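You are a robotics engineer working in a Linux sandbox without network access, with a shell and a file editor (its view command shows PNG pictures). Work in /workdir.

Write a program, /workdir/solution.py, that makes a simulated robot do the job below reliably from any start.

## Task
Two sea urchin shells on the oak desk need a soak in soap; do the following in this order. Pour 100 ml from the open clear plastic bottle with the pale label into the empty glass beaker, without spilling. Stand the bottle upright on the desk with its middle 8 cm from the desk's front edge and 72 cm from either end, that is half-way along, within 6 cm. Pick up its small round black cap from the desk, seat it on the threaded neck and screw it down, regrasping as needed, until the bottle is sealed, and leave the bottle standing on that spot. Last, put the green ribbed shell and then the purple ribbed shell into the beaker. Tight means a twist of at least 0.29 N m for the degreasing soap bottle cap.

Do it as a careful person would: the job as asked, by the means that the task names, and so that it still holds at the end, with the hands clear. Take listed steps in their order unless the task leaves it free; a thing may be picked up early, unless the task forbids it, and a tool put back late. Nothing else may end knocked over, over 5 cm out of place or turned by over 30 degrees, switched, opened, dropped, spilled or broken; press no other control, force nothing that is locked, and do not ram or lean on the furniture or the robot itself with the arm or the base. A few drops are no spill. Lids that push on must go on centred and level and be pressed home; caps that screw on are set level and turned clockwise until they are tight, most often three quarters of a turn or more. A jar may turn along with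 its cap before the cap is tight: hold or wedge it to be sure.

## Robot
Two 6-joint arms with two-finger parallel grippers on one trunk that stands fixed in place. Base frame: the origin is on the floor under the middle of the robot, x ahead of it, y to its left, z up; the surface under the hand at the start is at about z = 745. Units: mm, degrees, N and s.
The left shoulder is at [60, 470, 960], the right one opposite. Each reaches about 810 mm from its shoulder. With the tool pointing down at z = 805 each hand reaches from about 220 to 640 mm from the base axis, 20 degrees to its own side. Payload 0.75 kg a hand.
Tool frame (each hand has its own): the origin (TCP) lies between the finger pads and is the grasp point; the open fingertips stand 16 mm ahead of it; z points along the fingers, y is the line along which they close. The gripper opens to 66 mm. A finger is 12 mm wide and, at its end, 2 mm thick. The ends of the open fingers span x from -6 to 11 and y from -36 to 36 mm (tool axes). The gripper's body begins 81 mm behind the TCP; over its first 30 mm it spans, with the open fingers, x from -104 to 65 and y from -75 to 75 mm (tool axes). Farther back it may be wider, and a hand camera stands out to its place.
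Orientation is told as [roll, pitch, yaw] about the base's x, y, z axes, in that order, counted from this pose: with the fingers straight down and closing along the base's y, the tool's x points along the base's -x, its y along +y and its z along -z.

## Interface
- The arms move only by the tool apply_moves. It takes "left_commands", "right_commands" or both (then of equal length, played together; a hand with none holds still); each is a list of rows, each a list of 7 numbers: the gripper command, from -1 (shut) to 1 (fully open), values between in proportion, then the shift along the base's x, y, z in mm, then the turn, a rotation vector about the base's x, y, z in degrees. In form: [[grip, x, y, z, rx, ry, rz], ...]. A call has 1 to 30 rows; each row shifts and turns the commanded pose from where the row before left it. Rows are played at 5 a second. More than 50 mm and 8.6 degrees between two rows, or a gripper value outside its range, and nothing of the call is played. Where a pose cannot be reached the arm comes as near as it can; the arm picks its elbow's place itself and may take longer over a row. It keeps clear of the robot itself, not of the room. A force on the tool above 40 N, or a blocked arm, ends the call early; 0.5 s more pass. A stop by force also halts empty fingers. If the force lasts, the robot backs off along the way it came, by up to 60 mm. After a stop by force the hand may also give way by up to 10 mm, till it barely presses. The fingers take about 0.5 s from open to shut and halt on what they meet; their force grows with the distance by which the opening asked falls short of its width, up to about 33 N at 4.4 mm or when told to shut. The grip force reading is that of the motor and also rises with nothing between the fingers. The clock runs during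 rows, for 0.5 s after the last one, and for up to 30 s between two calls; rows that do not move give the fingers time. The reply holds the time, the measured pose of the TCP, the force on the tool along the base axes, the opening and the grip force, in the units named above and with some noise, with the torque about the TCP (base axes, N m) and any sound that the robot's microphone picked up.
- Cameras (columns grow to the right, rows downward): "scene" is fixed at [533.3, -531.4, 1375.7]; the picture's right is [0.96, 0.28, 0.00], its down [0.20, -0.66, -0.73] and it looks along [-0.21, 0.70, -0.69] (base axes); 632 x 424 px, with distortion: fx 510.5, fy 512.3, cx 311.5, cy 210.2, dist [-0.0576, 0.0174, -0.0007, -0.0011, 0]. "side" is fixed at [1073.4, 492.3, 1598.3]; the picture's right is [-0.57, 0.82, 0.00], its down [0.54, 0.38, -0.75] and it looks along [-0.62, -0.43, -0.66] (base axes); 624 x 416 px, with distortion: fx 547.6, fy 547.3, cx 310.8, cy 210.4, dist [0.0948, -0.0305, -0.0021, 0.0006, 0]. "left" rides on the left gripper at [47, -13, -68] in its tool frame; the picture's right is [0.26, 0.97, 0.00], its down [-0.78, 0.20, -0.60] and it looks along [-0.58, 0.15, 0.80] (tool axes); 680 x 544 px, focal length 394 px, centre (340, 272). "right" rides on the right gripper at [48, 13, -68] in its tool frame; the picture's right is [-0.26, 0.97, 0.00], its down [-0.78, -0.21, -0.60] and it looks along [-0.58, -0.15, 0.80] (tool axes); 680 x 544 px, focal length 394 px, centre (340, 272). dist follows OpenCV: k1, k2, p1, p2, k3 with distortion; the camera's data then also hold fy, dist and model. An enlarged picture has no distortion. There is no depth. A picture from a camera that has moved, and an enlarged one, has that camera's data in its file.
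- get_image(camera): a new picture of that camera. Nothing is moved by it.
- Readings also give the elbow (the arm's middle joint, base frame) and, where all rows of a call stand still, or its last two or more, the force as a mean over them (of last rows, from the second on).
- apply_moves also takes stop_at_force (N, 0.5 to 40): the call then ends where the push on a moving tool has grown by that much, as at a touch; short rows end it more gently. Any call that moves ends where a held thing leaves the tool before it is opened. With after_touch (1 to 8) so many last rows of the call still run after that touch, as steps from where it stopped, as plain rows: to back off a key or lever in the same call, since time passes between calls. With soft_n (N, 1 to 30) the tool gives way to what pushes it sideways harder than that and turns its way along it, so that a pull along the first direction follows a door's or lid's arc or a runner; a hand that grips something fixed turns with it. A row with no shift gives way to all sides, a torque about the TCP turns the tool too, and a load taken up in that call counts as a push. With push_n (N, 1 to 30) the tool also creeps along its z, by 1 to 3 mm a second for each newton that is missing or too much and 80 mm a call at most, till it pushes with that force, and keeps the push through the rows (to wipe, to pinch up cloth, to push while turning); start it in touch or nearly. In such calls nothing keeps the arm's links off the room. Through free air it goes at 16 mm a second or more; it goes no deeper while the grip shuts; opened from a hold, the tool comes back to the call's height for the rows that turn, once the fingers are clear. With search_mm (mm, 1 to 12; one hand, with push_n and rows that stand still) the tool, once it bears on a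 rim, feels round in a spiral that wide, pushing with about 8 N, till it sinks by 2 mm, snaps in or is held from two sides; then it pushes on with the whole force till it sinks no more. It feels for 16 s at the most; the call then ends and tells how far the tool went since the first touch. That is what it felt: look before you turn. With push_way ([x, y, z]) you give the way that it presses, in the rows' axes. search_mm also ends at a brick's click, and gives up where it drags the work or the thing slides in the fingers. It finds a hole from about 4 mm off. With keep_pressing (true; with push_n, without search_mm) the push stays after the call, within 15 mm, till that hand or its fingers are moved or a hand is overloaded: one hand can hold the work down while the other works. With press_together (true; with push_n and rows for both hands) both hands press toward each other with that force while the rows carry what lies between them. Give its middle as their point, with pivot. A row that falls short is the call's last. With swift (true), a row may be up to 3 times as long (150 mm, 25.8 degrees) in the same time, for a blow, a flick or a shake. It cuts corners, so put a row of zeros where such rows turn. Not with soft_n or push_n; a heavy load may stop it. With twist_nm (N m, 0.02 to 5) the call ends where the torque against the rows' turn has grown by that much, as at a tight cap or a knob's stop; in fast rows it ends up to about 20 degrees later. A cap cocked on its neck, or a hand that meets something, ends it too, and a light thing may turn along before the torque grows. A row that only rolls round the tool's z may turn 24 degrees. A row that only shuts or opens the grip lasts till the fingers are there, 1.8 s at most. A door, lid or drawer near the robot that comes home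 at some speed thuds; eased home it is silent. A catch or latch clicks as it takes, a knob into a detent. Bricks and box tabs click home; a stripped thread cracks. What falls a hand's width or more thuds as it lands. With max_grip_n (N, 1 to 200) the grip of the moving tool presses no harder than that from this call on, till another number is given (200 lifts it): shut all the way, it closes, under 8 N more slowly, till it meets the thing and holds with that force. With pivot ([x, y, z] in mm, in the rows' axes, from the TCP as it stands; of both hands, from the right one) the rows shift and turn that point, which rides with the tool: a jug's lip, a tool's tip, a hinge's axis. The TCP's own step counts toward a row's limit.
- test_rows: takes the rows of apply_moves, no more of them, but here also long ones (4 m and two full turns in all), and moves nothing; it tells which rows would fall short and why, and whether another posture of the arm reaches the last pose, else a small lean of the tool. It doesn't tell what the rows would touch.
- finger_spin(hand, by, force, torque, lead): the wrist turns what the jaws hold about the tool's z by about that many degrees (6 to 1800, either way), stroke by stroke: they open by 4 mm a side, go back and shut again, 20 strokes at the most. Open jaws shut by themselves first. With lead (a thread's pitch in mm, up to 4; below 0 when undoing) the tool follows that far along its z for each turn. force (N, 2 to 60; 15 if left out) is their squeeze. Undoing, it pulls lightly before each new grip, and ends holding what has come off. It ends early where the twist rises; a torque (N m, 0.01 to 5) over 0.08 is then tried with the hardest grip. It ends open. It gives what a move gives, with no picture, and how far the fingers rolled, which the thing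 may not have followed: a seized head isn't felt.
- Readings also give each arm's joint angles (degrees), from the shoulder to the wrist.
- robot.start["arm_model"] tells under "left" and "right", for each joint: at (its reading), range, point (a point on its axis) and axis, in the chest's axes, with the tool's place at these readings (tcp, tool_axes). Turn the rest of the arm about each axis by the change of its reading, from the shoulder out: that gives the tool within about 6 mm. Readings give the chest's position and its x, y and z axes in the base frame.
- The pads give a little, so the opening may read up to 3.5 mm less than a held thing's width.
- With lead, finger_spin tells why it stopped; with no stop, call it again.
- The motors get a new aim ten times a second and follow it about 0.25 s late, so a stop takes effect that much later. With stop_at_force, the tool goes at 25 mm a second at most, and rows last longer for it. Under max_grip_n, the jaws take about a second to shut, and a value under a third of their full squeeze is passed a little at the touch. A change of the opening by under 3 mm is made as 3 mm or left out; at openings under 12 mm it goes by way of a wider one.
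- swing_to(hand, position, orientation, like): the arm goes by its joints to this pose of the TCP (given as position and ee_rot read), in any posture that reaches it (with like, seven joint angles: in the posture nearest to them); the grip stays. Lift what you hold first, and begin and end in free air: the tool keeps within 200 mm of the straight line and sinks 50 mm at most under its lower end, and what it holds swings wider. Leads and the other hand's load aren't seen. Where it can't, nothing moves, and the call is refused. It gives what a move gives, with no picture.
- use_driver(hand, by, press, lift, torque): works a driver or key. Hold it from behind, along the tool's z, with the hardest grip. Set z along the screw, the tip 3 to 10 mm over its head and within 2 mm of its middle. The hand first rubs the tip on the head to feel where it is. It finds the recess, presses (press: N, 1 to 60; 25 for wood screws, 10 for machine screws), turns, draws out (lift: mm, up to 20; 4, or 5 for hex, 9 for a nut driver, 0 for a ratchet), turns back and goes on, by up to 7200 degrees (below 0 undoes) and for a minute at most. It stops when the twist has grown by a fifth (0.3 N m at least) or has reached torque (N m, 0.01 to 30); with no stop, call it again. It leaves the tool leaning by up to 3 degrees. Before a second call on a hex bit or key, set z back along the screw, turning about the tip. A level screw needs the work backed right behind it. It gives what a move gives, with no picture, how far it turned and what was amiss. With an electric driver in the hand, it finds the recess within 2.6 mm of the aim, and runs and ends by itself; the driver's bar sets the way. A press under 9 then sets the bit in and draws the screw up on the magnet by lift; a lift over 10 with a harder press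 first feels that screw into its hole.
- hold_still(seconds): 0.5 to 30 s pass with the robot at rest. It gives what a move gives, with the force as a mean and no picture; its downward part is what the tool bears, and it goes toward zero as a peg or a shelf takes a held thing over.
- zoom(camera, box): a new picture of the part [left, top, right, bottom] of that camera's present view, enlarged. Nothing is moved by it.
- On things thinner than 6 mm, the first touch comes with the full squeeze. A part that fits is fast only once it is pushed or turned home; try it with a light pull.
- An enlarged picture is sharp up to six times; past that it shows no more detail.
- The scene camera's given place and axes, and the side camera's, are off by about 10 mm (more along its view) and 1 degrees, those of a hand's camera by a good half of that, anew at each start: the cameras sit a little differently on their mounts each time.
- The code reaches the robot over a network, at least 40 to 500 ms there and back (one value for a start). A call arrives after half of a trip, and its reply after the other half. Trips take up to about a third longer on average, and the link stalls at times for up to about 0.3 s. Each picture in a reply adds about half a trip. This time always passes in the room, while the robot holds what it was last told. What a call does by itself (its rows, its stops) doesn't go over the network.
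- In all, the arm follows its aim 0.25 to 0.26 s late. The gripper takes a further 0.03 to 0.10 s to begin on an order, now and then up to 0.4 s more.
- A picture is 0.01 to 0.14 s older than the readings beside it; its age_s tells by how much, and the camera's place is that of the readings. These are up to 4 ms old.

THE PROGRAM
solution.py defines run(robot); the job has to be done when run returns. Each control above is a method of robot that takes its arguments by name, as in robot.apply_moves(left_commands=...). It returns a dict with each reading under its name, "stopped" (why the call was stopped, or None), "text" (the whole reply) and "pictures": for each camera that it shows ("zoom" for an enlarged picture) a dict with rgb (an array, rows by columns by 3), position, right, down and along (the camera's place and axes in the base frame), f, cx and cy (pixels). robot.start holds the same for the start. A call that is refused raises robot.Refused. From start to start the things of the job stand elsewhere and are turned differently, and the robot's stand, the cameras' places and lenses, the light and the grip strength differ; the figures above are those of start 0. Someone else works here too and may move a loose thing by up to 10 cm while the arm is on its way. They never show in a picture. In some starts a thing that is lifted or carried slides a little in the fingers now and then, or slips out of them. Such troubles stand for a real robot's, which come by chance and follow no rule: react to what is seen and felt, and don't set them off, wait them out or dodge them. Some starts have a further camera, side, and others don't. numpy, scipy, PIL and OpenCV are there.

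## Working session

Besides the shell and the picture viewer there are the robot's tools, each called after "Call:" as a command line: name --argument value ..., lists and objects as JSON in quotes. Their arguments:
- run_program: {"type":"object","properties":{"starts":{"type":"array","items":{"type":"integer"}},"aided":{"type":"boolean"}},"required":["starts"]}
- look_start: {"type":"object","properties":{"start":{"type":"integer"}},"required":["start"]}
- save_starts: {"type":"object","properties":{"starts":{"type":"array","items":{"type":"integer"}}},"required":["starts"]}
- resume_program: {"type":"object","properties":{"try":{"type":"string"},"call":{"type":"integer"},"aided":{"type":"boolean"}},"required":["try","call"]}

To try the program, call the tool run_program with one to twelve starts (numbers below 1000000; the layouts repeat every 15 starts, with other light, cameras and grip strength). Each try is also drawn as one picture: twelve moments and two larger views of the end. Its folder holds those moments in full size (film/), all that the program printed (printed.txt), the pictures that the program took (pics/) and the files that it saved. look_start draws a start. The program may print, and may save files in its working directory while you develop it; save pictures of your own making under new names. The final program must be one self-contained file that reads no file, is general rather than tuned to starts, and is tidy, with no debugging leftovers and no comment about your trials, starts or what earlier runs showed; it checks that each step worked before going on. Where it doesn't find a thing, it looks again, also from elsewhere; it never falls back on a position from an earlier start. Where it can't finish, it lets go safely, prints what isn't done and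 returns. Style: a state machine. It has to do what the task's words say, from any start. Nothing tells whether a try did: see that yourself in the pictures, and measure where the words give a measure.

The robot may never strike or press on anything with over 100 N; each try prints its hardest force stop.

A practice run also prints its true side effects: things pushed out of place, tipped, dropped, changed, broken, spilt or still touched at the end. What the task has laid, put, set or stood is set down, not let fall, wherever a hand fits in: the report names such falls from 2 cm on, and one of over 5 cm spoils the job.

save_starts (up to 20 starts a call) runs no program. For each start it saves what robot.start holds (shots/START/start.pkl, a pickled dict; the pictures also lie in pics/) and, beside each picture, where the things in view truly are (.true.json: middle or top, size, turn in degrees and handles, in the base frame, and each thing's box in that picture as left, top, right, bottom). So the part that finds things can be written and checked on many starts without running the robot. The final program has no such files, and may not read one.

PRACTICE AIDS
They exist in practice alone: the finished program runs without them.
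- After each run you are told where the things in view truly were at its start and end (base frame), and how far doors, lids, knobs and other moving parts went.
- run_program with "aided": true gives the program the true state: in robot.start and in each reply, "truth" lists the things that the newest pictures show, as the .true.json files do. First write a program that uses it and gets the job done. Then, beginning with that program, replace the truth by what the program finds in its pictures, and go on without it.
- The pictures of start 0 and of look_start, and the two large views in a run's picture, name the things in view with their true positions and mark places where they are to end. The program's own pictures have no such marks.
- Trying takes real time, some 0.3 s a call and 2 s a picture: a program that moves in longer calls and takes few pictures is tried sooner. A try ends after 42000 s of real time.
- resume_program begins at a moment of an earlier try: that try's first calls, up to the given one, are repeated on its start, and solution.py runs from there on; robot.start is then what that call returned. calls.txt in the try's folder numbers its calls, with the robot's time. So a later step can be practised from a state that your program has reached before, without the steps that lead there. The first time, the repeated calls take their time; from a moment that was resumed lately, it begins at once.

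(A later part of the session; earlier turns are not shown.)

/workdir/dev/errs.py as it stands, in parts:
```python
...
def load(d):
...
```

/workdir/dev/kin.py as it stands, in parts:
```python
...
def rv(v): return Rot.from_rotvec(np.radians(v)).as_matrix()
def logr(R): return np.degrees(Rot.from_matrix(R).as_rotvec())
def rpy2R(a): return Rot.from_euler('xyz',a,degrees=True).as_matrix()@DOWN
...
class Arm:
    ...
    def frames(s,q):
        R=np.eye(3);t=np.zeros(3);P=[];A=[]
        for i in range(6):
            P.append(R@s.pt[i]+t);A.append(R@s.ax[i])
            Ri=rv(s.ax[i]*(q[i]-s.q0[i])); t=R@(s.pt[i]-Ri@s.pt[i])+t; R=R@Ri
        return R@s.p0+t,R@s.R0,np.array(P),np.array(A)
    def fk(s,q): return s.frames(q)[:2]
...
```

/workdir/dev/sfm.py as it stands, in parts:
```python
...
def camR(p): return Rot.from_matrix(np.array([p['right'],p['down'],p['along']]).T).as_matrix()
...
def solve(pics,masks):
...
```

```bash
cd /workdir; cat > dev/fit.py <<'E'
import sys,pickle,numpy as np
from kin import *
from sfm import camR
from scipy.optimize import least_squares
np.set_printoptions(suppress=True,linewidth=200,precision=2)
MASS=[0.969,0.798,0.792,0.323,0.415,0.115+0.25+0.42+0.17]
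def grav(A,q):
    p,R,P,Ax=A.frames(q)
    com=[P[1],P[1]+(P[2]-P[1])*0.68,P[2]+(P[4]-P[2])*0.35,P[2]+(P[4]-P[2])*0.84,P[4]+R[:,2]*47,P[4]+R@[-20,0,115]]
    m=[0,0.8,0.79,0.32,0.41,0.85]
    return np.array([sum(np.cross(com[k]-P[j],[0,0,-9.81*m[k]])@Ax[j] for k in range(j,6)) for j in range(6)])/1000
d=sys.argv[1]
st,LOG=pickle.load(open(d+'/log.pkl','rb')); C,R,X,ci,pi,uv=pickle.load(open(d+'/sfm.pkl','rb'))
cnt=np.bincount(ci,minlength=len(C))
for h in ('left','right'):
    A=Arm(st['arm_model'][h],np.array([0,0,960.])); D=[]
    for k,l in enumerate(LOG):
        if l[0]!=h or cnt[k]<30: continue
        p=l[2]['pictures'][h];r=l[1];Rt=rpy2R(r[h+'_ee_rot']);pt=np.array(r[h+'_position']);q=np.array(r[h+'_joint angles'])[[0,1,3,4,5,6]]
        pf,Rf=A.fk(q)
        D.append((q,grav(A,q),Rf.T@(p['position']-pf),Rf.T@camR(p),C[k],R[k],cnt[k],q-r['cmd'][2]))
    def res(x,full=False):
        G=rv(x[:3]);out=[]
        for q,g,c,Rc,Ck,Rk,n,dq in D:
            pf,Rf=A.fk(q+x[7:13]+x[13:19]*g+x[25:31]*np.tanh(g/0.03))
            cp=pf+Rf@(c+x[19:22]); Rp=Rf@rv(x[22:25])@Rc
            out.append(np.r_[G@(Ck-[450,0,1000])*(1+x[6]/100)+[450,0,1000]+x[3:6]-cp,5*logr(G@Rk@Rp.T)])
        if full: return np.array(out)
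        return np.r_[np.ravel(out),x[:3]/5,x[3:6]/20,x[7:13]/3,x[13:19]/3,x[19:22]/5,x[22:25]/0.7,x[25:31]/2]
    s=least_squares(res,np.zeros(31),loss='soft_l1');x=s.x;o=res(x,True)
    print(h,'gauge',x[:7],'\n off',x[7:13],'\n compl',x[13:19],'\n back',x[25:31],'\n handeye',x[19:25],'\n rms',o[:,:3].std(0),o[:,3:].std(0)/5, 'med',np.median(np.abs(o),axis=0))
    if len(sys.argv)>2:
        for dd,oo in zip(D,o): print(dd[6],dd[0].round(),dd[1],oo[:3],oo[3:]/5)
E
cd dev; for s in 0 1 15; do python3 fit.py ../runs/003_start$s; done
```

```text
left gauge [-1.57 -0.13 -0.74  4.38 -2.53 -3.58 -0.51] 
 off [ 0.18  0.02  0.29  0.02 -0.78 -1.82] 
 compl [-0.    0.01 -0.03  0.1   0.12  0.08] 
 back [ 0.    0.01  0.13  0.01 -0.01 -0.02] 
 handeye [-10.62   3.89  13.41   0.15   0.43   0.06] 
 rms [0.33 0.51 0.35] [0.04 0.05 0.03] med [0.18 0.25 0.15 0.07 0.1  0.06]
right gauge [-1.76 -0.34 -0.05  3.28  0.5  -2.85  0.15] 
 off [ 0.73  0.08 -1.28 -0.9  -0.31 -6.45] 
 compl [ 0.    0.01  0.3   0.27 -0.06  0.22] 
 back [-0.    0.04 -0.54 -0.04 -0.01  0.02] 
 handeye [-3.09  4.31 -6.82  0.52 -0.04 -0.23] 
 rms [0.74 1.18 1.09] [0.13 0.12 0.07] med [0.47 0.37 0.24 0.3  0.33 0.21]
left gauge [-0.79  0.81 -1.26  0.16  1.3  -0.58  1.88] 
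 off [-0.5  -0.16  0.17  1.45  2.44 -4.65] 
 compl [ 0.    0.01 -0.07 -0.14 -0.01  0.05] 
 back [-0.   -0.07  0.07  0.04  0.04  0.02] 
 handeye [-2.    3.66  7.58 -0.39 -0.37  0.1 ] 
 rms [0.91 0.52 1.49] [0.09 0.17 0.06] med [0.29 0.39 0.49 0.15 0.25 0.16]
right gauge [-0.81  0.95 -1.16  1.73  5.75 -2.14  1.67] 
 off [-0.19 -0.24 -0.08  1.9   1.08  2.73] 
 compl [ 0.    0.02  0.03 -0.04 -0.   -0.25] 
 back [-0.   -0.1  -0.04  0.01  0.    0.03] 
 handeye [-0.2   1.53 -4.49  0.25 -0.6   0.09] 
 rms [0.47 0.59 0.55] [0.03 0.05 0.05] med [0.25 0.38 0.27 0.11 0.14 0.15]
left gauge [-0.   -0.21  0.12  0.71 -0.97 -0.46 -0.03] 
 off [ 0.05 -0.04  0.1   0.01 -0.77 -1.5 ] 
 compl [ 0.    0.01 -0.    0.03  0.12 -0.28] 
 back [ 0.   -0.02  0.04 -0.01 -0.01  0.09] 
 handeye [-3.2   0.09 -0.6   0.51  0.34  0.08] 
 rms [0.52 0.45 1.2 ] [0.12 0.07 0.04] med [0.25 0.3  0.24 0.1  0.11 0.07]
right gauge [-0.   -0.37  0.3   1.48 -0.53  2.11  0.48] 
 off [ 0.27  0.19 -0.12 -0.81 -0.04 -6.84] 
 compl [ 0.   -0.   -0.09 -0.21 -0.57 -0.11] 
 back [ 0.    0.08 -0.05  0.05  0.08  0.07] 
 handeye [-0.27  1.17  0.17 -0.28  0.2  -0.18] 
 rms [0.71 1.25 0.44] [0.09 0.12 0.07] med [0.47 0.46 0.37 0.33 0.29 0.15]
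```

```bash
cd /workdir; mkdir -p src; cat > src/p00_head.py <<'E'
"""Pour soap into a beaker, stand and cap the bottle, and put two shells in to soak.

The hand cameras first calibrate the arms (the zero errors of the joints and the
cameras' mounts), so that things can be measured and reached to about a millimetre.
A state machine (class Job) then does the steps in turn and checks each of them.
Units are mm, degrees, N and ml; places are in the robot's base frame.
"""
import itertools
from dataclasses import dataclass

import cv2
import numpy as np
from scipy import ndimage, sparse
from scipy.optimize import least_squares
from scipy.spatial.transform import Rotation

E
cat > src/p10_geom.py <<'E'

# ---------------------------------------------------------------------------
# Geometry
# ---------------------------------------------------------------------------

UP = np.array([0.0, 0.0, 1.0])
TOOL_DOWN = np.diag([-1.0, 1.0, -1.0])      # the tool's axes at orientation [0, 0, 0]


def axis_turn(axis, angle):
    """Rotation about base axis 0, 1 or 2; angle may be an array."""
    angle = np.radians(angle)
    cos, sin = np.cos(angle), np.sin(angle)
    i, j = (axis + 1) % 3, (axis + 2) % 3
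    turn = np.zeros(np.shape(angle) + (3, 3))
    turn[..., axis, axis] = 1.0
    turn[..., i, i] = turn[..., j, j] = cos
    turn[..., j, i], turn[..., i, j] = sin, -sin
    return turn


def from_rotvec(vector):
    return Rotation.from_rotvec(np.array(vector, float), degrees=True).as_matrix()


def to_rotvec(turn):
    return Rotation.from_matrix(turn).as_rotvec(degrees=True)


def flipped(matrix):
    return np.swapaxes(matrix, -1, -2)


def unit(vector):
    return vector / np.maximum(np.linalg.norm(vector, axis=-1, keepdims=True), 1e-9)


def heading(angle):
    """Level unit vector at this angle from the base's x."""
    angle = np.radians(angle)
    return np.stack([np.cos(angle), np.sin(angle), np.zeros_like(angle)], axis=-1)


def bearing(vector):
    return np.degrees(np.arctan2(vector[..., 1], vector[..., 0]))


def wrapped(angle):
    return (angle + 180.0) % 360.0 - 180.0


def level_distance(a, b):
    return np.linalg.norm((np.asarray(a) - b)[..., :2], axis=-1)


def tool_axes(azimuth, dip, roll=0.0):
    """Axes of a tool that points towards azimuth, dip below level, rolled about its z."""
    return axis_turn(2, azimuth) @ axis_turn(1, dip - 90.0) @ TOOL_DOWN @ axis_turn(2, roll)


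def grid(*values):
    """Every combination of the given values, as one flat array for each."""
    return [part.ravel() for part in np.meshgrid(*map(np.float64, values), indexing="ij")]


class Kinematics:
    """Closed-form kinematics of one arm. Joint vectors have six angles, counted the
    same way round on both arms; all methods also take stacks of them."""

    USED = [0, 1, 3, 4, 5, 6]               # of the seven joint readings
    FLANGE = np.array([[0.0, 0.0, 1.0], [0.0, 1.0, 0.0], [-1.0, 0.0, 0.0]])

    def __init__(self, model, chest):
        points = np.array(model["point"]) + chest
        self.shoulder, elbow, wrist = points[1], points[3], points[5]
        mirror = np.sign(model["axis"][0][2])
        self.signs = np.array([mirror, 1.0, 1.0, mirror, 1.0, mirror])
        self.limits = np.sort(np.array(model["range"])[self.USED] * self.signs[:, None])
        self.upper_arm = np.linalg.norm(elbow - self.shoulder)
        self.forearm = np.linalg.norm(wrist - elbow)
        self.hand = np.linalg.norm(np.array(model["tcp"]) + chest - wrist)
        lean = np.degrees(np.arccos((elbow - self.shoulder)[2] / self.upper_arm))
        ahead = (elbow - self.shoulder) @ heading(mirror * model["at"][0])
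        self.crank = np.copysign(lean, ahead) - model["at"][1]

    def from_reading(self, angles):
        return np.array(angles, float)[self.USED] * self.signs

    def to_reading(self, joints):
        return np.insert(joints * self.signs, 2, 0.0).tolist()

    def chain(self, joints):
        """TCP, tool axes, and the elbow's and the wrist's places."""
        joints = np.moveaxis(np.asarray(joints, float), -1, 0)
        waist = axis_turn(2, joints[0])
        upper = waist @ axis_turn(1, joints[1] + self.crank)
        fore = waist @ axis_turn(1, joints[1] + joints[2] - 90.0)
        elbow = self.shoulder + self.upper_arm * upper[..., 2]
        wrist = elbow + self.forearm * fore[..., 0]
        axes = (fore @ axis_turn(0, joints[3]) @ axis_turn(1, joints[4])
                @ axis_turn(0, joints[5]) @ self.FLANGE)
        return wrist + self.hand * axes[..., 2], axes, elbow, wrist

    def forward(self, joints):
        return self.chain(joints)[:2]

    def inverse(self, place, axes, bend=1.0):
        """Elbow-up joints (NaN out of reach); bend is the sign of the wrist's bend."""
        span = place - self.hand * axes[..., 2] - self.shoulder
        out, far = np.hypot(span[..., 0], span[..., 1]), np.linalg.norm(span, axis=-1)
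        a, b = self.upper_arm, self.forearm
        with np.errstate(invalid="ignore"):
            at_shoulder = np.degrees(np.arccos((a * a + far * far - b * b) / (2 * a * far)))
            at_elbow = np.degrees(np.arccos((a * a + b * b - far * far) / (2 * a * b)))
        waist = bearing(span)
        shoulder = np.degrees(np.arctan2(out, span[..., 2])) - at_shoulder - self.crank
        elbow = 180.0 - at_elbow + self.crank
        fore = axis_turn(2, waist) @ axis_turn(1, shoulder + elbow - 90.0)
        rest = flipped(fore) @ axes @ self.FLANGE.T
        roll = np.arctan2(bend * rest[..., 1, 0], -bend * rest[..., 2, 0])
        pitch = bend * np.arccos(np.clip(rest[..., 0, 0], -1.0, 1.0))
        spin = np.arctan2(bend * rest[..., 0, 1], bend * rest[..., 0, 2])
        return np.stack([waist, shoulder, elbow, *np.degrees([roll, pitch, spin])], axis=-1)

    def weight_torques(self, joints):
        """Rough torque (N m) that the arm's own weight puts on each joint."""
        _, axes, elbow, wrist = self.chain(joints)
        hinge = heading(joints[0] + 90.0)
        along = unit(wrist - elbow)
        spindles = [UP, hinge, hinge, along, from_rotvec(along * joints[3]) @ hinge, axes[:, 2]]
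        pivots = [self.shoulder, self.shoulder, elbow, wrist, wrist, wrist]
        masses = [(0.0, self.shoulder), (0.8, 0.32 * self.shoulder + 0.68 * elbow),
                  (0.8, 0.65 * elbow + 0.35 * wrist), (0.3, 0.16 * elbow + 0.84 * wrist),
                  (0.4, wrist + 47.0 * axes[:, 2]), (0.85, wrist + axes @ [-20.0, 0.0, 115.0])]
        return np.array([sum(-9.81e-3 * kg * np.cross(at - pivots[j], UP) @ spindles[j]
                             for kg, at in masses[j:]) for j in range(6)])

E
cat > dev/t_kin.py <<'E'
import sys,pickle,glob
src=''.join(open(f).read() for f in sorted(glob.glob('/workdir/src/p[01]*.py'))); exec(src)
np.set_printoptions(suppress=True,linewidth=200,precision=2)
for s in (0,1,15):
  st,LOG=pickle.load(open(f'/workdir/runs/003_start{s}/log.pkl','rb'))
  for h in ('left','right'):
    K=Kinematics(st['arm_model'][h],np.array(st['chest position'])); print(s,h,K.upper_arm,K.forearm,K.hand,K.crank,K.shoulder)
    E=[];G=[];S=[];P=[];prev=None
    for l in LOG:
        if l[0]!=h: continue
        r=l[1];q=K.from_reading(r[h+'_joint angles']);p,R=K.forward(q)
        Rr=Rotation.from_euler('xyz',r[h+'_ee_rot'],degrees=True).as_matrix()@TOOL_DOWN
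        q2=K.inverse(np.array(r[h+'_position']),Rr,np.sign(q[4]));qc=K.inverse(r['cmd'][0],r['cmd'][1],np.sign(q[4]))
        P.append(np.r_[p-r[h+'_position'],q2-q])
        if prev is not None: E.append(q2-qc);G.append(K.weight_torques(q));S.append(np.where(abs(q2-prev)>3,np.sign(q2-prev),0))
        prev=q2
    print('  fk err',np.abs(P).max(0),np.mean(P,0))
    E,G,S=map(np.array,(E,G,S))
    for j in range(6):
        ok=S[:,j]!=0;A=np.c_[G[ok,j],-S[ok,j],-S[ok,j]*abs(G[ok,j]),np.ones(ok.sum())*0.1];x=np.linalg.solve(A.T@A+1e-3*np.eye(4),A.T@E[ok,j])
        print('  j',j,'sag/Nm,db,db/Nm,const',np.round(x*[1,1,1,.1],3).tolist(),'res',(A@x-E[ok,j]).std().round(2),'g',G[:,j].min().round(1),G[:,j].max().round(1))
E
python3 dev/t_kin.py
```

```text
0 left 305.8502411311784 299.9184722553781 199.7171499896792 11.2388990503058 [ 60.  469.9 960. ]
  fk err [0.55 0.52 0.8  0.09 0.21 0.55 0.27 0.37 0.27] [ 0.01 -0.11  0.06  0.01 -0.04  0.07  0.01 -0.05 -0.03]
  j 0 sag/Nm,db,db/Nm,const [0.0, 0.121, 0.0, -0.01] res 0.09 g 0.0 0.0
  j 1 sag/Nm,db,db/Nm,const [0.119, 0.271, 0.081, 0.187] res 0.17 g 3.4 12.8
  j 2 sag/Nm,db,db/Nm,const [0.024, 2.704, -0.395, 0.176] res 0.28 g 5.0 6.0
  j 3 sag/Nm,db,db/Nm,const [-0.001, 0.14, 0.616, -0.001] res 0.36 g -0.9 0.4
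  j 4 sag/Nm,db,db/Nm,const [0.086, 0.495, -0.225, 0.068] res 0.23 g -0.2 0.8
  j 5 sag/Nm,db,db/Nm,const [-1.663, 0.223, 0.481, 0.068] res 0.32 g -0.1 0.1
0 right 305.8110691260209 300.07995601172706 199.81171136847829 11.22312078242124 [  60.  -470.1  960. ]
  fk err [0.56 0.44 0.63 0.08 0.12 0.23 0.19 0.15 0.28] [-0.06 -0.03 -0.14  0.02 -0.   -0.02 -0.05  0.    0.09]
  j 0 sag/Nm,db,db/Nm,const [0.0, 0.178, 0.0, 0.036] res 0.07 g 0.0 0.0
  j 1 sag/Nm,db,db/Nm,const [0.141, 0.478, 0.076, 0.005] res 0.13 g 4.5 12.1
  j 2 sag/Nm,db,db/Nm,const [0.125, -0.827, 0.24, -0.294] res 0.23 g 4.6 5.5
  j 3 sag/Nm,db,db/Nm,const [0.138, 0.152, 0.324, -0.115] res 0.14 g -0.1 1.0
  j 4 sag/Nm,db,db/Nm,const [0.028, 0.246, -0.029, 0.013] res 0.17 g -0.4 0.6
  j 5 sag/Nm,db,db/Nm,const [0.409, 0.231, 2.071, 0.058] res 0.16 g -0.0 0.1
1 left 305.82957672533905 300.0213992367878 199.70625929098972 11.228648628842013 [ 60.1 470.1 960. ]
  fk err [0.55 0.48 0.59 0.07 0.14 0.34 0.27 0.19 0.43] [ 0.03  0.04  0.02 -0.01 -0.02  0.04  0.   -0.05 -0.05]
  j 0 sag/Nm,db,db/Nm,const [0.0, 0.119, 0.0, -0.011] res 0.08 g 0.0 0.0
  j 1 sag/Nm,db,db/Nm,const [0.13, 0.52, 0.057, 0.066] res 0.11 g 3.4 12.8
  j 2 sag/Nm,db,db/Nm,const [0.056, 0.879, -0.089, 0.036] res 0.18 g 5.0 6.0
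  j 3 sag/Nm,db,db/Nm,const [0.776, 0.205, -0.573, 0.008] res 0.17 g -0.9 0.4
  j 4 sag/Nm,db,db/Nm,const [-0.166, 0.334, -0.027, 0.086] res 0.15 g -0.2 0.8
  j 5 sag/Nm,db,db/Nm,const [-1.732, 0.158, -0.044, 0.086] res 0.18 g -0.1 0.1
1 right 305.81788698504863 299.98734973328453 199.73289663948682 11.23362756292019 [  60.1 -469.9  960. ]
  fk err [0.54 0.78 0.64 0.12 0.16 0.38 0.16 0.22 0.16] [ 0.05  0.14  0.01  0.01 -0.03  0.06 -0.05 -0.02  0.07]
  j 0 sag/Nm,db,db/Nm,const [0.0, 0.115, 0.0, -0.001] res 0.06 g 0.0 0.0
  j 1 sag/Nm,db,db/Nm,const [0.121, 0.426, 0.066, 0.083] res 0.08 g 4.5 12.1
  j 2 sag/Nm,db,db/Nm,const [0.062, 0.922, -0.086, 0.102] res 0.13 g 4.6 5.6
  j 3 sag/Nm,db,db/Nm,const [0.35, 0.157, 0.048, -0.072] res 0.12 g -0.1 1.0
  j 4 sag/Nm,db,db/Nm,const [-0.025, 0.111, 0.351, -0.081] res 0.13 g -0.4 0.6
  j 5 sag/Nm,db,db/Nm,const [1.072, 0.134, 0.238, 0.021] res 0.13 g -0.0 0.1
15 left 305.81316191426413 300.0534785667382 199.71925295273869 11.21956179505441 [ 60.  470.  960.2]
  fk err [0.62 0.54 0.83 0.07 0.07 0.16 0.41 0.21 0.37] [-0.08  0.07  0.18  0.    0.01  0.03 -0.01 -0.06 -0.03]
  j 0 sag/Nm,db,db/Nm,const [0.0, 0.101, 0.0, 0.003] res 0.07 g 0.0 0.0
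  j 1 sag/Nm,db,db/Nm,const [0.136, 0.507, 0.05, -0.0] res 0.09 g 3.4 12.8
  j 2 sag/Nm,db,db/Nm,const [0.044, 0.138, 0.05, 0.043] res 0.2 g 5.0 6.0
  j 3 sag/Nm,db,db/Nm,const [0.35, 0.165, 0.108, -0.025] res 0.16 g -0.9 0.4
  j 4 sag/Nm,db,db/Nm,const [0.24, 0.234, -0.027, 0.047] res 0.17 g -0.2 0.8
  j 5 sag/Nm,db,db/Nm,const [-0.994, 0.19, 0.036, 0.042] res 0.19 g -0.1 0.1
15 right 305.86796170897014 300.0320982828337 199.7154475747933 11.214143735587225 [  60.  -470.   960.2]
  fk err [0.38 0.7  0.67 0.07 0.11 0.19 0.17 0.12 0.22] [-0.08 -0.02  0.1   0.01  0.01  0.01 -0.04 -0.03  0.07]
  j 0 sag/Nm,db,db/Nm,const [0.0, 0.138, 0.0, -0.018] res 0.07 g 0.0 0.0
  j 1 sag/Nm,db,db/Nm,const [0.113, 0.565, 0.062, 0.213] res 0.1 g 4.6 12.1
  j 2 sag/Nm,db,db/Nm,const [0.006, 0.266, 0.035, 0.303] res 0.19 g 4.6 5.5
  j 3 sag/Nm,db,db/Nm,const [0.524, 0.132, -0.095, -0.026] res 0.16 g -0.1 1.0
  j 4 sag/Nm,db,db/Nm,const [0.476, 0.24, 0.092, -0.022] res 0.16 g -0.4 0.6
  j 5 sag/Nm,db,db/Nm,const [2.033, 0.172, -0.035, -0.046] res 0.21 g -0.0 0.1
```

```bash
cd /workdir; cat > src/p20_arm.py <<'E'

# ---------------------------------------------------------------------------
# Arms and cameras
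# ---------------------------------------------------------------------------

class Setback(Exception):
    """A step did not work; the state machine decides how to go on."""


class Arm:
    """What is known of one arm: its readings, its calibration and its last order.

    The joints are soft and sticky, so each order leads the wanted angle by the joint's
    sag and friction. What that estimate misses is learnt from the readings."""

    SAG = np.array([0.0, 0.13, 0.075, 0.4, 0.3, 0.0])           # degrees per N m
    STICK = np.array([0.10, 0.45, 0.38, 0.13, 0.18, 0.14])      # degrees
    STICK_PER_LOAD = np.array([0.0, 0.055, 0.0, 0.0, 0.0, 0.0])

    def __init__(self, name, start):
        self.name = name
        self.side = 1.0 if name == "left" else -1.0
        self.kin = Kinematics(start["arm_model"][name], np.array(start["chest position"]))
        self.zero = np.zeros(6)             # true joint angles less the readings
        self.mount = np.zeros(6)            # the camera's true shift and turn, tool axes
        self.grip = 1.0
        self.load = None                    # balls of what the hand holds, tool axes
        self.way = np.ones(6)               # which way each joint last moved
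        self.extra_lead = np.zeros((2, 6))  # learnt, for moving down and up
        self.read(start)
        self.resync()

    def read(self, reply):
        self.read_place = np.array(reply[self.name + "_position"], float)
        self.width = reply[self.name + "_width"]
        self.force = np.array(reply.get(self.name + "_mean force", reply[self.name + "_force"]))
        self.moment = np.array(reply[self.name + "_moment"])
        motor = self.kin.from_reading(reply[self.name + "_joint angles"])
        places = self.kin.forward(motor + np.vstack([np.zeros(6), 0.1 * np.eye(6)]))[0]
        slopes = (places[1:] - places[0]).T / 0.1
        self.motor = motor + np.linalg.pinv(slopes) @ (self.read_place - places[0])

    def resync(self):
        """Takes up the order anew after the robot has changed it by itself."""
        self.order = self.motor - self.SAG * self.kin.weight_torques(self.motor)

    @property
    def joints(self):
        return self.motor + self.zero

    @property
    def pose(self):
        return self.kin.forward(self.joints)

    def solve(self, place, axes):
        """Joints for this pose in the arm's present posture."""
        return self.kin.inverse(place, axes, np.sign(self.joints[4]))

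    def lead(self, motor, way):
        weight = self.kin.weight_torques(motor)
        stick = self.STICK + self.STICK_PER_LOAD * np.abs(weight)
        return way * stick - self.SAG * weight + np.where(way > 0, *self.extra_lead[::-1])

    def orders_along(self, path):
        """The orders that make the joints follow a path of true angles."""
        orders, last = [], self.motor
        for motor in np.asarray(path) - self.zero:
            moves = np.abs(motor - last) > 0.03
            self.way = np.where(moves, np.sign(motor - last), self.way)
            last = np.where(moves, motor, last)
            orders.append(motor + self.lead(motor, self.way))
        return np.array(orders)

    def learn(self):
        """Called at rest in free air: keeps what the last lead lacked."""
        missed = self.order - self.motor - self.lead(self.motor, self.way)
        self.extra_lead[(self.way > 0).astype(int), np.arange(6)] += 0.8 * missed

    def rows(self, orders):
        """Rows of apply_moves that lead from the last order through these."""
        places, axes = self.kin.forward(np.vstack([self.order, orders]))
        turns = to_rotvec(axes[1:] @ flipped(axes[:-1]))
        grips = np.full((len(orders), 1), self.grip)
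        return np.hstack([grips, np.diff(places, axis=0), turns]).tolist()

    def true_camera(self, motor, origin, axes, errors=None):
        """Where the hand's camera truly is, given its place as read (also for stacks)."""
        zero, mount = (self.zero, self.mount) if errors is None else (errors[:6], errors[6:])
        read_place, read_axes = self.kin.forward(motor)
        place, tool = self.kin.forward(motor + zero)
        offset = np.einsum("...ji,...j->...i", read_axes, origin - read_place) + mount[:3]
        return (place + np.einsum("...ij,...j->...i", tool, offset),
                tool @ from_rotvec(mount[3:]) @ flipped(read_axes) @ axes)


class View:
    """One picture with its pinhole camera."""

    def __init__(self, picture, arm=None):
        self.rgb = np.ascontiguousarray(picture["rgb"])
        self.focal = np.array([picture["f"], picture.get("fy", picture["f"])], float)
        self.centre = np.array([picture["cx"], picture["cy"]]) - 0.5
        if np.any(picture.get("dist", 0.0)):
            matrix = np.vstack([np.column_stack([np.diag(self.focal), self.centre]), UP])
            self.rgb = cv2.undistort(self.rgb, matrix, np.array(picture["dist"], float))
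        axes = np.column_stack([picture["right"], picture["down"], picture["along"]])
        self.read_origin = np.array(picture["position"], float)
        self.read_axes = Rotation.from_matrix(axes).as_matrix()
        self.arm = arm
        if arm:
            self.motor, self.width = arm.motor, arm.width
        self.place()

    def place(self):
        """Sets the camera's pose from the arm's present calibration."""
        self.origin, self.axes = self.read_origin, self.read_axes
        if self.arm:
            self.origin, self.axes = self.arm.true_camera(self.motor, self.origin, self.axes)

    def project(self, points):
        local = (np.asarray(points, float) - self.origin) @ self.axes
        depth = local[..., 2:]
        return np.where(depth > 1.0, local[..., :2] / np.maximum(depth, 1.0) * self.focal
                        + self.centre, -1e5)

    def local_rays(self, pixels):
        flat = (np.asarray(pixels, float) - self.centre) / self.focal
        return unit(np.concatenate([flat, np.ones_like(flat[..., :1])], axis=-1))

E
cat > src/p30_calib.py <<'E'

# ---------------------------------------------------------------------------
# Self-calibration
# ---------------------------------------------------------------------------

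# How far off things may be: six joint zeros, then the camera's shift and turn.
ERROR_SPREAD = np.array([0.25, 0.25, 0.3, 2.0, 2.0, 5.0, 7.0, 7.0, 8.0, 0.6, 0.6, 0.6])


def features(view):
    grey = cv2.createCLAHE(2.0, (6, 6)).apply(cv2.cvtColor(view.rgb, cv2.COLOR_RGB2GRAY))
    sift = cv2.SIFT_create(2500, contrastThreshold=0.015, enable_precise_upscale=True)
    points, looks = sift.detectAndCompute(grey, None)
    if len(points) < 2:
        return np.zeros((2, 2)), np.zeros((2, 128), np.float32)
    return np.array([p.pt for p in points]), np.sqrt(looks / looks.sum(axis=1, keepdims=True))


def matched_rays(one, other, found_one, found_other, most=40):
    """Camera rays of the spots that two views share, or None if there are too few."""
    likeness = found_one[1] @ found_other[1].T
    index = np.arange(len(likeness))
    best = likeness.argmax(axis=1)
    mutual = likeness.argmax(axis=0)[best] == index
    first = likeness[index, best]
    likeness[index, best] = -1.0
    good = mutual & (1.0 - first < 0.64 * (1.0 - likeness.max(axis=1)))
    pixels_a, pixels_b = found_one[0][good], found_other[0][best[good]]
    rays_a, rays_b = one.local_rays(pixels_a), other.local_rays(pixels_b)
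    skew = np.cross(rays_a @ one.axes.T, rays_b @ other.axes.T) @ unit(other.origin - one.origin)
    on_fingers = np.linalg.norm(pixels_a - pixels_b, axis=1) < 4.0
    keep = (np.abs(skew) < 0.2) & ~on_fingers
    rays_a, rays_b, pixels_a = rays_a[keep], rays_b[keep], pixels_a[keep]
    if len(rays_a) < 12:
        return None
    _, fits = cv2.findEssentialMat(rays_a[:, :2] / rays_a[:, 2:], rays_b[:, :2] / rays_b[:, 2:],
                                   np.eye(3), cv2.USAC_MAGSAC, 0.999, 1.5 / one.focal[0])
    if fits is None or fits.sum() < 12:
        return None
    # Spread the chosen matches over the picture: one from each cell first.
    fits = np.flatnonzero(fits)
    cells = (pixels_a[fits] // 50) @ [1, 100]
    rank = np.array([np.sum(cells[:k] == cells[k]) for k in range(len(cells))])
    chosen = fits[np.argsort(rank, kind="stable")[:most]]
    return rays_a[chosen], rays_b[chosen]


class Calibration:
    """Finds both arms' errors from the spots that pictures of the hand cameras share:
    with the right errors, the two rays to each spot meet."""

    def __init__(self, arms):
        self.arms = arms
        self.views, self.found, self.pairs = [], [], []
        self.covariance = np.diag(np.tile(ERROR_SPREAD, 2) ** 2)

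    def add(self, view):
        found = features(view)
        for k, other in enumerate(self.views):
            if np.linalg.norm(other.origin - view.origin) > 20.0:
                rays = matched_rays(other, view, self.found[k], found)
                if rays:
                    self.pairs.append((np.full(len(rays[0]), k),
                                       np.full(len(rays[0]), len(self.views)), *rays))
        self.views.append(view)
        self.found.append(found)

    def solve(self):
        if not self.pairs:
            return
        first, second, rays_a, rays_b = map(np.concatenate, zip(*self.pairs))
        motor = np.array([v.motor for v in self.views])
        read_origin = np.array([v.read_origin for v in self.views])
        read_axes = np.array([v.read_axes for v in self.views])
        spread = np.tile(ERROR_SPREAD, 2)

        def misses(scaled):
            origin, axes = read_origin.copy(), read_axes.copy()
            for arm, errors in zip(self.arms, (scaled * spread).reshape(2, -1)):
                own = np.array([v.arm is arm for v in self.views])
                origin[own], axes[own] = arm.true_camera(motor[own], origin[own], axes[own], errors)
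            a = np.einsum("nij,nj->ni", axes[first], rays_a)
            b = np.einsum("nij,nj->ni", axes[second], rays_b)
            base = unit(origin[second] - origin[first])
            off_a, off_b = np.cross(base, a), np.cross(base, b)
            slope = np.sqrt(np.sum(off_a ** 2 + off_b ** 2, axis=1))
            return np.degrees(np.sum(off_a * b, axis=1) / np.maximum(slope, 0.1))

        scaled = np.zeros(len(spread))
        for reach in np.r_[np.geomspace(4.0, 0.1, 12), [0.1] * 4]:
            miss = misses(scaled)
            slopes = np.column_stack([(misses(scaled + step) - miss) / 1e-3
                                      for step in 1e-3 * np.eye(len(spread))])
            weight = 1.0 / (4.0 * (reach ** 2 + miss ** 2))
            normal = slopes.T @ (slopes * weight[:, None]) + np.eye(len(spread))
            scaled -= np.linalg.solve(normal, slopes.T @ (weight * miss) + scaled)
        self.covariance = np.linalg.inv(normal) * np.outer(spread, spread)
        self.agreement = np.mean(np.abs(miss) < 0.25)
        for arm, errors in zip(self.arms, (scaled * spread).reshape(2, -1)):
            arm.zero, arm.mount = errors[:6], errors[6:]
        for view in self.views:
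            view.place()

    def doubt(self, arm):
        """How well (mm) the fingertips' place is known as seen from the arm's camera."""
        first = 12 * self.arms.index(arm)
        return np.sqrt(np.diag(self.covariance)[first + 6:first + 9].max())

E
cat > dev/lib.py <<'E'
import glob,pickle,sys,os
exec(compile(''.join(open(f).read() for f in sorted(glob.glob('/workdir/src/p*.py'))),'/workdir/view/all.py','exec'))
open('/workdir/view/all.py','w').write(''.join(open(f).read() for f in sorted(glob.glob('/workdir/src/p*.py'))))
np.set_printoptions(suppress=True,linewidth=200,precision=2)
E
cat > dev/t_cal.py <<'E'
from lib import *
import time
for s in (0,1,15):
  st,LOG=pickle.load(open(f'/workdir/runs/003_start{s}/log.pkl','rb'))
  for sub in (range(26),range(0,8),range(8,16),range(16,24)):
    arms=[Arm(h,st) for h in ('left','right')];cal=Calibration(arms);t=time.time()
    for a in arms:
        L=[l for l in LOG if l[0]==a.name]
        for k in sub: a.read(L[k][1]);cal.add(View(L[k][2]['pictures'][a.name],a))
    t1=time.time();cal.solve()
    print(s,len(sub),'pairs',len(cal.pairs),'agree %.2f'%cal.agreement,'t %.1f %.1f'%(t1-t,time.time()-t1))
    for a in arms: print('   ',a.zero,a.mount,'doubt %.2f'%cal.doubt(a))
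E
cd dev; python3 t_cal.py
```

```text
0 26 pairs 430 agree 0.88 t 41.5 1.0
    [ 0.03 -0.05  0.13 -0.02 -0.7   1.81] [-10.39   3.83  12.51   0.15   0.45   0.03] doubt 0.44
    [ 0.25  0.4  -0.62 -0.81 -0.06 -6.64] [-2.42  4.3  -8.05  0.45  0.   -0.12] doubt 0.54
0 8 pairs 32 agree 0.85 t 4.9 0.2
    [ 0.08  0.08  0.04  0.02 -0.66  1.84] [-10.11   4.12  12.11   0.19   0.43   0.02] doubt 1.32
    [ 0.07  0.04 -0.32 -0.78 -0.16 -6.97] [-5.65  4.11 -6.42  0.29  0.47 -0.13] doubt 1.46
0 8 pairs 39 agree 0.89 t 4.7 0.2
    [-0.04 -0.    0.05  0.01 -0.69  1.82] [-10.38   3.92  12.66   0.13   0.44   0.02] doubt 0.99
    [ 0.09 -0.02 -0.23 -0.85 -0.17 -6.68] [-3.64  4.37 -6.01  0.44  0.19 -0.13] doubt 1.39
0 8 pairs 43 agree 0.89 t 5.1 0.2
    [ 0.09  0.02  0.11  0.   -0.7   1.85] [-10.24   4.42  11.85   0.17   0.46   0.02] doubt 1.86
    [ 0.02  0.1  -0.39 -0.75 -0.12 -6.62] [-2.25  4.2  -8.4   0.43  0.05 -0.13] doubt 1.16
1 26 pairs 453 agree 0.87 t 33.0 0.9
    [ 0.77 -0.17  0.1  -1.47  2.39  4.78] [-2.05  3.15  7.78 -0.43 -0.44  0.05] doubt 0.49
    [-0.12 -0.21 -0.12  1.85  1.16  2.74] [ 0.26  1.14 -4.07  0.21 -0.58  0.04] doubt 0.60
1 8 pairs 32 agree 0.85 t 4.2 0.2
    [ 0.37 -0.18  0.13 -1.44  2.35  4.68] [-2.32  3.34  7.11 -0.39 -0.32  0.05] doubt 0.76
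    [-0.01 -0.06 -0.14  1.82  1.25  2.89] [ 1.25  2.22 -3.19  0.34 -0.65  0.03] doubt 1.41
1 8 pairs 45 agree 0.89 t 3.8 0.2
    [ 0.57 -0.07 -0.11 -1.26  2.47  4.74] [-2.15  4.26  6.02 -0.32 -0.35  0.05] doubt 1.09
    [-0.21 -0.18 -0.14  1.86  1.16  2.8 ] [-0.07  1.66 -3.53  0.27 -0.57  0.03] doubt 1.45
1 8 pairs 44 agree 0.87 t 4.2 0.2
    [ 0.5  -0.09 -0.08 -1.42  2.41  4.73] [-1.86  1.9   8.49 -0.56 -0.45  0.06] doubt 0.96
    [-0.31 -0.11 -0.13  1.88  1.14  2.82] [ 0.24  2.15 -4.68  0.24 -0.55  0.02] doubt 1.27
15 26 pairs 368 agree 0.89 t 43.4 0.8
    [ 0.07 -0.03  0.14 -0.03 -0.7   1.56] [-3.08 -0.06 -1.19  0.52  0.33  0.01] doubt 0.53
    [ 0.32  0.35 -0.61 -0.82 -0.07 -6.91] [-0.41  1.54  1.39 -0.3   0.15 -0.1 ] doubt 0.56
15 8 pairs 25 agree 0.89 t 5.2 0.2
    [ 0.06 -0.01  0.03 -0.01 -0.67  1.51] [-3.39 -0.12 -1.26  0.52  0.42  0.03] doubt 1.11
    [-0.    0.1  -0.4  -0.67 -0.26 -6.93] [-0.27  2.9   3.45 -0.14  0.06 -0.12] doubt 1.66
15 8 pairs 36 agree 0.89 t 5.1 0.2
    [-0.02  0.05  0.08  0.05 -0.74  1.59] [-3.29 -0.25 -1.7   0.54  0.36  0.03] doubt 1.29
    [ 0.14 -0.05 -0.21 -0.81 -0.12 -6.89] [-0.91  1.82  3.34 -0.28  0.23 -0.11] doubt 1.41
15 8 pairs 35 agree 0.88 t 5.3 0.2
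    [-0.    0.06  0.1  -0.08 -0.68  1.54] [-0.95  0.76  0.03  0.52  0.21  0.02] doubt 1.52
    [-0.   -0.05 -0.31 -1.06 -0.08 -6.85] [-1.29  2.27  1.08 -0.18  0.18 -0.12] doubt 1.07
```

```bash
cd /workdir; sed -i 's/^ERROR_SPREAD = .*/ERROR_SPREAD = np.array([0.5, 0.4, 0.5, 2.0, 2.0, 5.0, 7.0, 7.0, 8.0, 0.6, 0.6, 0.6])/' src/p30_calib.py
cat > src/p40_rig.py <<'E'

# ---------------------------------------------------------------------------
# Moving and looking
# ---------------------------------------------------------------------------

class Rig:
    """The robot's controls in terms of true joint angles and true camera poses."""

    def __init__(self, robot):
        self.robot = robot
        self.arms = [Arm(name, robot.start) for name in ("left", "right")]
        self.reply = robot.start

    def other(self, arm):
        return self.arms[1 - self.arms.index(arm)]

    def call(self, control, **arguments):
        try:
            self.reply = getattr(self.robot, control)(**arguments)
        except self.robot.Refused as refusal:
            raise Setback(f"{control} was refused: {refusal}") from None
        for arm in self.arms:
            arm.read(self.reply)
        return self.reply

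    def send(self, arm, orders, rest=0, **options):
        """Plays orders, then rest rows at the last one. Returns why it stopped, if it did."""
        orders = np.vstack([orders, np.tile(orders[-1], (rest, 1))])
        for first in range(0, len(orders), 30):
            part = orders[first:first + 30]
            reply = self.call("apply_moves", **{arm.name + "_commands": arm.rows(part)}, **options)
            arm.order = part[-1]
            if reply["stopped"]:
                arm.resync()
                return reply["stopped"]
        return None

    def follow(self, arm, path, speed=30.0, rest=1, **options):
        """Moves through the joint angles of path, at up to speed mm a row."""
        path = np.vstack([arm.joints, path])
        fine = np.vstack([np.linspace(a, b, 8, endpoint=False) for a, b in zip(path, path[1:])]
                         + [path[-1:]])
        travel = np.linalg.norm(np.diff(arm.kin.forward(fine)[0], axis=0), axis=1)
        swing = np.abs(np.diff(fine, axis=0))
        swing = np.maximum(swing.max(axis=1), to_turned(arm.kin.forward(fine)[1]))
        along = np.r_[0.0, np.cumsum(np.maximum(travel, 4.5 * swing) + 1e-6)]
        count = int(np.ceil(along[-1] / speed + 1.0))
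        pace = np.minimum(np.minimum(np.arange(count) + 1, count - np.arange(count)), 2)
        stations = np.cumsum(pace) / pace.sum() * along[-1]
        steps = np.column_stack([np.interp(stations, along, column) for column in fine.T])
        stopped = self.send(arm, arm.orders_along(steps), rest, **options)
        if stopped and not options:
            raise Setback(f"the {arm.name} arm was stopped: {stopped}")
        return stopped

    def settle(self, arm, joints, within=0.8):
        """Corrects the arm, in free air, until its tool is within so many mm of the aim."""
        place, axes = arm.kin.forward(joints)
        for _ in range(6):
            arm.learn()
            now_place, now_axes = arm.pose
            if (np.linalg.norm(now_place - place) < within
                    and np.linalg.norm(to_rotvec(now_axes @ axes.T)) < 0.6 * within):
                return
            self.send(arm, arm.orders_along([joints]), rest=3)

    def swing(self, arm, joints):
        """Goes by the joints, which also lets the wrist change its posture."""
        order = arm.orders_along([joints])[0]
        place, axes = arm.kin.forward(order)
        angles = Rotation.from_matrix(axes @ TOOL_DOWN).as_euler("xyz", degrees=True)
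        reply = self.call("swing_to", hand=arm.name, position=place.tolist(),
                          orientation=angles.tolist(), like=arm.kin.to_reading(order))
        arm.order = order
        if reply["stopped"] or np.abs(arm.joints - joints).max() > 15.0:
            arm.resync()
            raise Setback(f"the {arm.name} arm did not get through: {reply['stopped']}")

    def pause(self, seconds):
        self.call("hold_still", seconds=seconds)

    def set_grip(self, arm, opening, force=200.0):
        """Opens the fingers to so many mm; 0 shuts them on what they meet."""
        arm.grip = float(np.clip(opening / 33.0 - 1.0, -1.0, 1.0))
        self.send(arm, arm.order[None], rest=6 if opening == 0 else 3, max_grip_n=force)

    def look(self, arm):
        return View(self.robot.get_image(camera=arm.name)["pictures"][arm.name], arm)

    def zoom(self, view, points):
        """An enlarged picture of these points, from the hand camera that took view."""
        pixels = view.project(points)
        size = view.rgb.shape[1::-1]
        half = np.maximum(np.ptp(pixels, axis=0) / 2.0 + 4.0, np.array(size) / 12.0)
        middle = (pixels.min(axis=0) + pixels.max(axis=0)) / 2.0
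        box = np.clip([middle - half, middle + half], 0, size)
        if np.any(box[1] - box[0] < 30.0):
            return view
        reply = self.robot.zoom(camera=view.arm.name, box=box.astype(int).ravel().tolist())
        return View(reply["pictures"]["zoom"], view.arm)


def to_turned(axes):
    """Angles between the successive orientations of a stack."""
    return np.linalg.norm(to_rotvec(axes[1:] @ flipped(axes[:-1])), axis=1)

E
cat > solution.py <<'E'
import sys; sys.path.insert(0,'/workdir/dev')
from lib import *
POSES=[(330,300,1090,-30,105),(330,120,1080,20,100),(450,200,1050,90,90),(350,420,1100,40,80),(300,200,1010,0,60),(330,50,1000,-35,70),(380,260,1000,-85,55),(400,100,1040,-90,95),(470,170,1060,-170,95)]
def run(robot):
    out=open('out.txt','w'); P=lambda *a:print(*a,file=out,flush=True)
    rig=Rig(robot);L,R=rig.arms;cal=Calibration(rig.arms)
    def J(a,x,y,z,az,dip,roll=0,bend=1): return a.kin.inverse(np.array([x,y,z],float),tool_axes(az,dip,roll),bend)
    def park(a): rig.swing(a,J(a,330,a.side*480,1100,0,90))
    park(R);park(L)
    for a in rig.arms:
        for x,y,z,az,dip in POSES:
            q=J(a,x,a.side*y,z,a.side*az,dip)
            if not np.isfinite(q).all(): P('unreach',x,y);continue
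            rig.follow(a,[q],rest=3); P(a.name,rig.reply['t'],q,a.joints-q,a.pose[0]-a.kin.forward(q)[0]); a.learn()
            cal.add(rig.look(a))
        park(a)
    cal.solve()
    for a in rig.arms: P(a.zero,a.mount,cal.doubt(a),cal.agreement,a.extra_lead)
    V=[]
    q=J(R,400,-130,1010,90,45);rig.swing(R,q);rig.settle(R,q)
    for az in (-90,-45,0,45,90):
        q=J(L,400,100,1000,az,90);rig.follow(L,[q],rest=2);t=rig.reply['t'];P('first',L.pose[0]);rig.settle(L,q);P('settled',L.pose[0],L.joints-q,rig.reply['t']-t)
        v=rig.look(R);z=rig.zoom(v,[[400+a,100,1000+b] for a in(-110,110) for b in(-25,190)]);z2=rig.zoom(v,[[400+a,100,1000+b] for a in(-70,70) for b in(-25,85)])
        V.append((L.pose,v,z,z2))
    park(R)
    for q in (J(L,420,200,980,-37,40),J(L,420,200,980,-37,5,bend=-1),J(L,420,200,980,-10,5,bend=-1),J(L,420,200,980,-30,70)):
        try: rig.follow(L,[q],rest=3)
        except Setback as e: P(e)
        P('cross',q,L.joints-q,rig.reply['t'])
    pickle.dump((cal,V),open('log.pkl','wb'))
E
```

```text
(no output)
```

Call:
run_program --starts '[1]'

```text
start 1: the program ran to its end; ended at 158 s after 85 calls; force stops 0; side effects: none; picture: runs/004_start1/film.png
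truly, at the start (base frame, mm): degreasing soap bottle middle [397.0, 89.0, 824.0], turned 49.0 degrees; lab beaker middle [510.0, 349.0, 792.0], turned -56.0 degrees; desk top top [640.0, 210.0, 745.0], turned -90.0 degrees; sea urchin shell middle [506.0, -53.0, 757.0], turned -96.0 degrees; sea urchin shell middle [555.0, 114.0, 757.0], turned 70.0 degrees; degreasing soap bottle cap middle [380.0, 320.0, 753.0], turned -90.0 degrees; folded invoice middle [435.0, 505.0, 745.0], its own corners [[321.0, 534.0, 745.0], [490.0, 401.0, 745.0], [549.0, 476.0, 745.0], [380.0, 609.0, 745.0]], 100% lying open; leaflet middle [510.0, 585.0, 745.0], its own corners [[406.0, 617.0, 745.0], [559.0, 488.0, 745.0], [614.0, 553.0, 745.0], [461.0, 682.0, 745.0]], 100% lying open; earbud case lid middle [389.0, 700.0, 765.0], turned to -0.0 degrees (shut 0.0, open 110.0)
truly, at the end (base frame, mm): degreasing soap bottle middle [397.0, 89.0, 824.0], turned 49.0 degrees; lab beaker middle [510.0, 349.0, 792.0], turned -56.0 degrees; desk top top [640.0, 210.0, 745.0], turned -90.0 degrees; sea urchin shell middle [506.0, -53.0, 757.0], turned -96.0 degrees; sea urchin shell middle [555.0, 114.0, 757.0], turned 70.0 degrees; degreasing soap bottle cap middle [380.0, 320.0, 753.0], turned -90.0 degrees; keyboard middle [675.0, 155.0, 753.0], turned -89.0 degrees; folded invoice middle [435.0, 505.0, 745.0], its own corners [[321.0, 534.0, 745.0], [490.0, 401.0, 745.0], [549.0, 476.0, 745.0], [380.0, 609.0, 745.0]], 100% lying open
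truly, parts that move: earbud case lid turns from 0 (shut) to 110 (open) degrees: -0 at the start, -0 to -0 on the way, -0 at the end
```

```bash
cd /workdir; cat $(ls -d runs/* | tail -1)/out.txt
```

```text
left 6.4 [-31.91   2.34  82.76  -0.53 109.89  -2.02] [-0.04  0.07  0.06 -0.1  -0.08 -0.28] [-0.1 -0.6 -0.7]
left 10.6 [-48.19  20.07  59.29  -9.57 104.19 -70.26] [ 0.35 -0.41  0.31  0.05 -0.06  0.66] [1.3 2.8 1.6]
left 14.9 [ -34.71   24.14   58.14    0.     97.72 -124.71] [ 0.12  0.49 -0.92  0.    0.38  0.01] [ 2.2 -0.3  0.7]
left 19.2 [-15.37 -15.96  99.86   8.22  90.37 -54.91] [ 0.04  0.23  0.05  0.16 -0.25  0.21] [ 1.4  0.4 -1.3]
left 23.1 [-62.59  -8.27 114.23  29.98  62.66 -73.93] [-0.11 -0.06 -0.01 -0.09 -0.03 -0.27] [-0.7 -0.6  0.3]
left 26.6 [-60.68  16.04  82.42   9.52  63.69 -28.56] [-0.13 -0.12  0.47 -0.02 -0.11 -0.14] [-1.8  0.8 -1.8]
left 32.2 [-17.21  -3.45 112.81 -37.14  61.57  83.34] [ 0.01 -0.12  0.09  0.04 -0.24  0.16] [0.4 0.3 0.2]
left 36.7 [-48.74  35.82  40.58   3.45 107.34  42.18] [-0.26 -0.35  0.29 -0.05  0.05 -0.08] [-2.7 -0.7  1.6]
left 41.7 [-37.66  30.82  45.32   3.76 100.46 133.13] [-0.01 -0.06 -0.13  0.06  0.15 -0.33] [-0.2  0.3  1.2]
right 48.0 [ 31.88   2.32  82.77   0.52 109.89   2.  ] [ 0.19 -0.15 -0.1   0.07  0.31  0.1 ] [-1.6  0.5  1.5]
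right 52.4 [ 48.18  20.04  59.33   9.57 104.19  70.24] [-0.33 -0.06  0.26  0.11  0.11 -0.44] [ 1.  -2.2 -0.7]
right 56.8 [ 34.69  24.12  58.16   0.    97.72 124.69] [ 0.19 -0.15  0.32 -0.11 -0.11  0.41] [-1.3  0.6 -0.4]
right 61.1 [ 15.33 -15.97  99.86  -8.21  90.38  54.87] [-0.07  0.16 -0.07 -0.12 -0.08  0.23] [ 1.  -0.5 -0.3]
right 65.2 [ 62.58  -8.3  114.26 -29.98  62.65  73.92] [-0.01  0.62 -0.63  0.27  0.36 -0.32] [ 0.6  2.  -0.7]
right 68.8 [60.67 16.01 82.46 -9.51 63.68 28.55] [ 0.11 -0.57 -0.03 -0.29 -0.17  0.05] [0.1 0.3 5.5]
right 74.5 [ 17.17  -3.47 112.82  37.15  61.6  -83.37] [ 0.17 -0.16  0.5  -0.27 -0.69  0.37] [-0.5 -0.4 -2.1]
right 78.9 [ 48.73  35.78  40.64  -3.45 107.32 -42.19] [ 0.08 -0.4   1.02 -0.24 -0.95 -0.01] [ 0.4  0.2 -1.6]
right 84.0 [  37.64   30.79   45.36   -3.76  100.45 -133.15] [-0.31  0.19 -0.03  0.07  0.19 -0.35] [ 1.3 -2.2 -1.6]
[ 0.75 -0.24  0.2  -1.5   2.38  4.75] [-2.59  2.75  6.49 -0.45 -0.36  0.06] 1.138482153502205 0.8815461346633416 [[ 0.05 -0.04 -0.17  0.02  0.04 -0.04]
 [-0.03  0.3  -0.   -0.07  0.11  0.08]]
[-0.13 -0.19 -0.1   1.88  1.16  2.78] [ 0.5   1.7  -4.86  0.26 -0.6   0.03] 2.2189040172876044 0.8815461346633416 [[-0.07 -0.15 -1.18  0.11  0.18 -0.24]
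 [ 0.06  0.57  0.2   0.32  0.65  0.2 ]]
first [401.59  98.32 998.71]
settled [399.96 100.31 999.54] [ 0.02  0.07 -0.02  0.01  0.11 -0.31] 3.1000000000000085
first [ 397.75  100.9  1000.92]
settled [ 399.87   99.8  1000.23] [ 0.06 -0.01 -0.02 -0.21  0.   -0.11] 3.0
first [401.78  99.12 999.99]
settled [ 400.56  100.21 1000.39] [ 0.02 -0.04 -0.01  0.11 -0.07  0.19] 1.5
first [398.03 102.18 999.47]
settled [401.25 101.   999.63] [ 0.13  0.15 -0.18  0.12  0.17 -0.01] 9.299999999999997
first [399.65 101.   998.37]
settled [400.46 100.29 999.93] [ 0.15 -0.01  0.03 -0.22 -0.05 -0.01] 7.600000000000023
cross [-36.83  -3.71 124.78  -0.84   8.93   0.94] [-0.02  0.31 -0.59  0.04  0.14  0.11] 146.5
cross [-36.8    6.25 141.71   0.25 -52.95  -0.13] [-0.03  0.43 -0.52 -0.43  0.34 -0.11] 150.0
cross [-55.16  10.89 134.16 -53.33 -61.72  27.47] [ 0.36  0.04 -0.29  0.55  0.79 -0.11] 153.1
cross [-38.12   6.68  99.45   3.42  54.1   -9.64] [-0.04  0.32 -0.49 -0.42  0.04  0.29] 158.3
```

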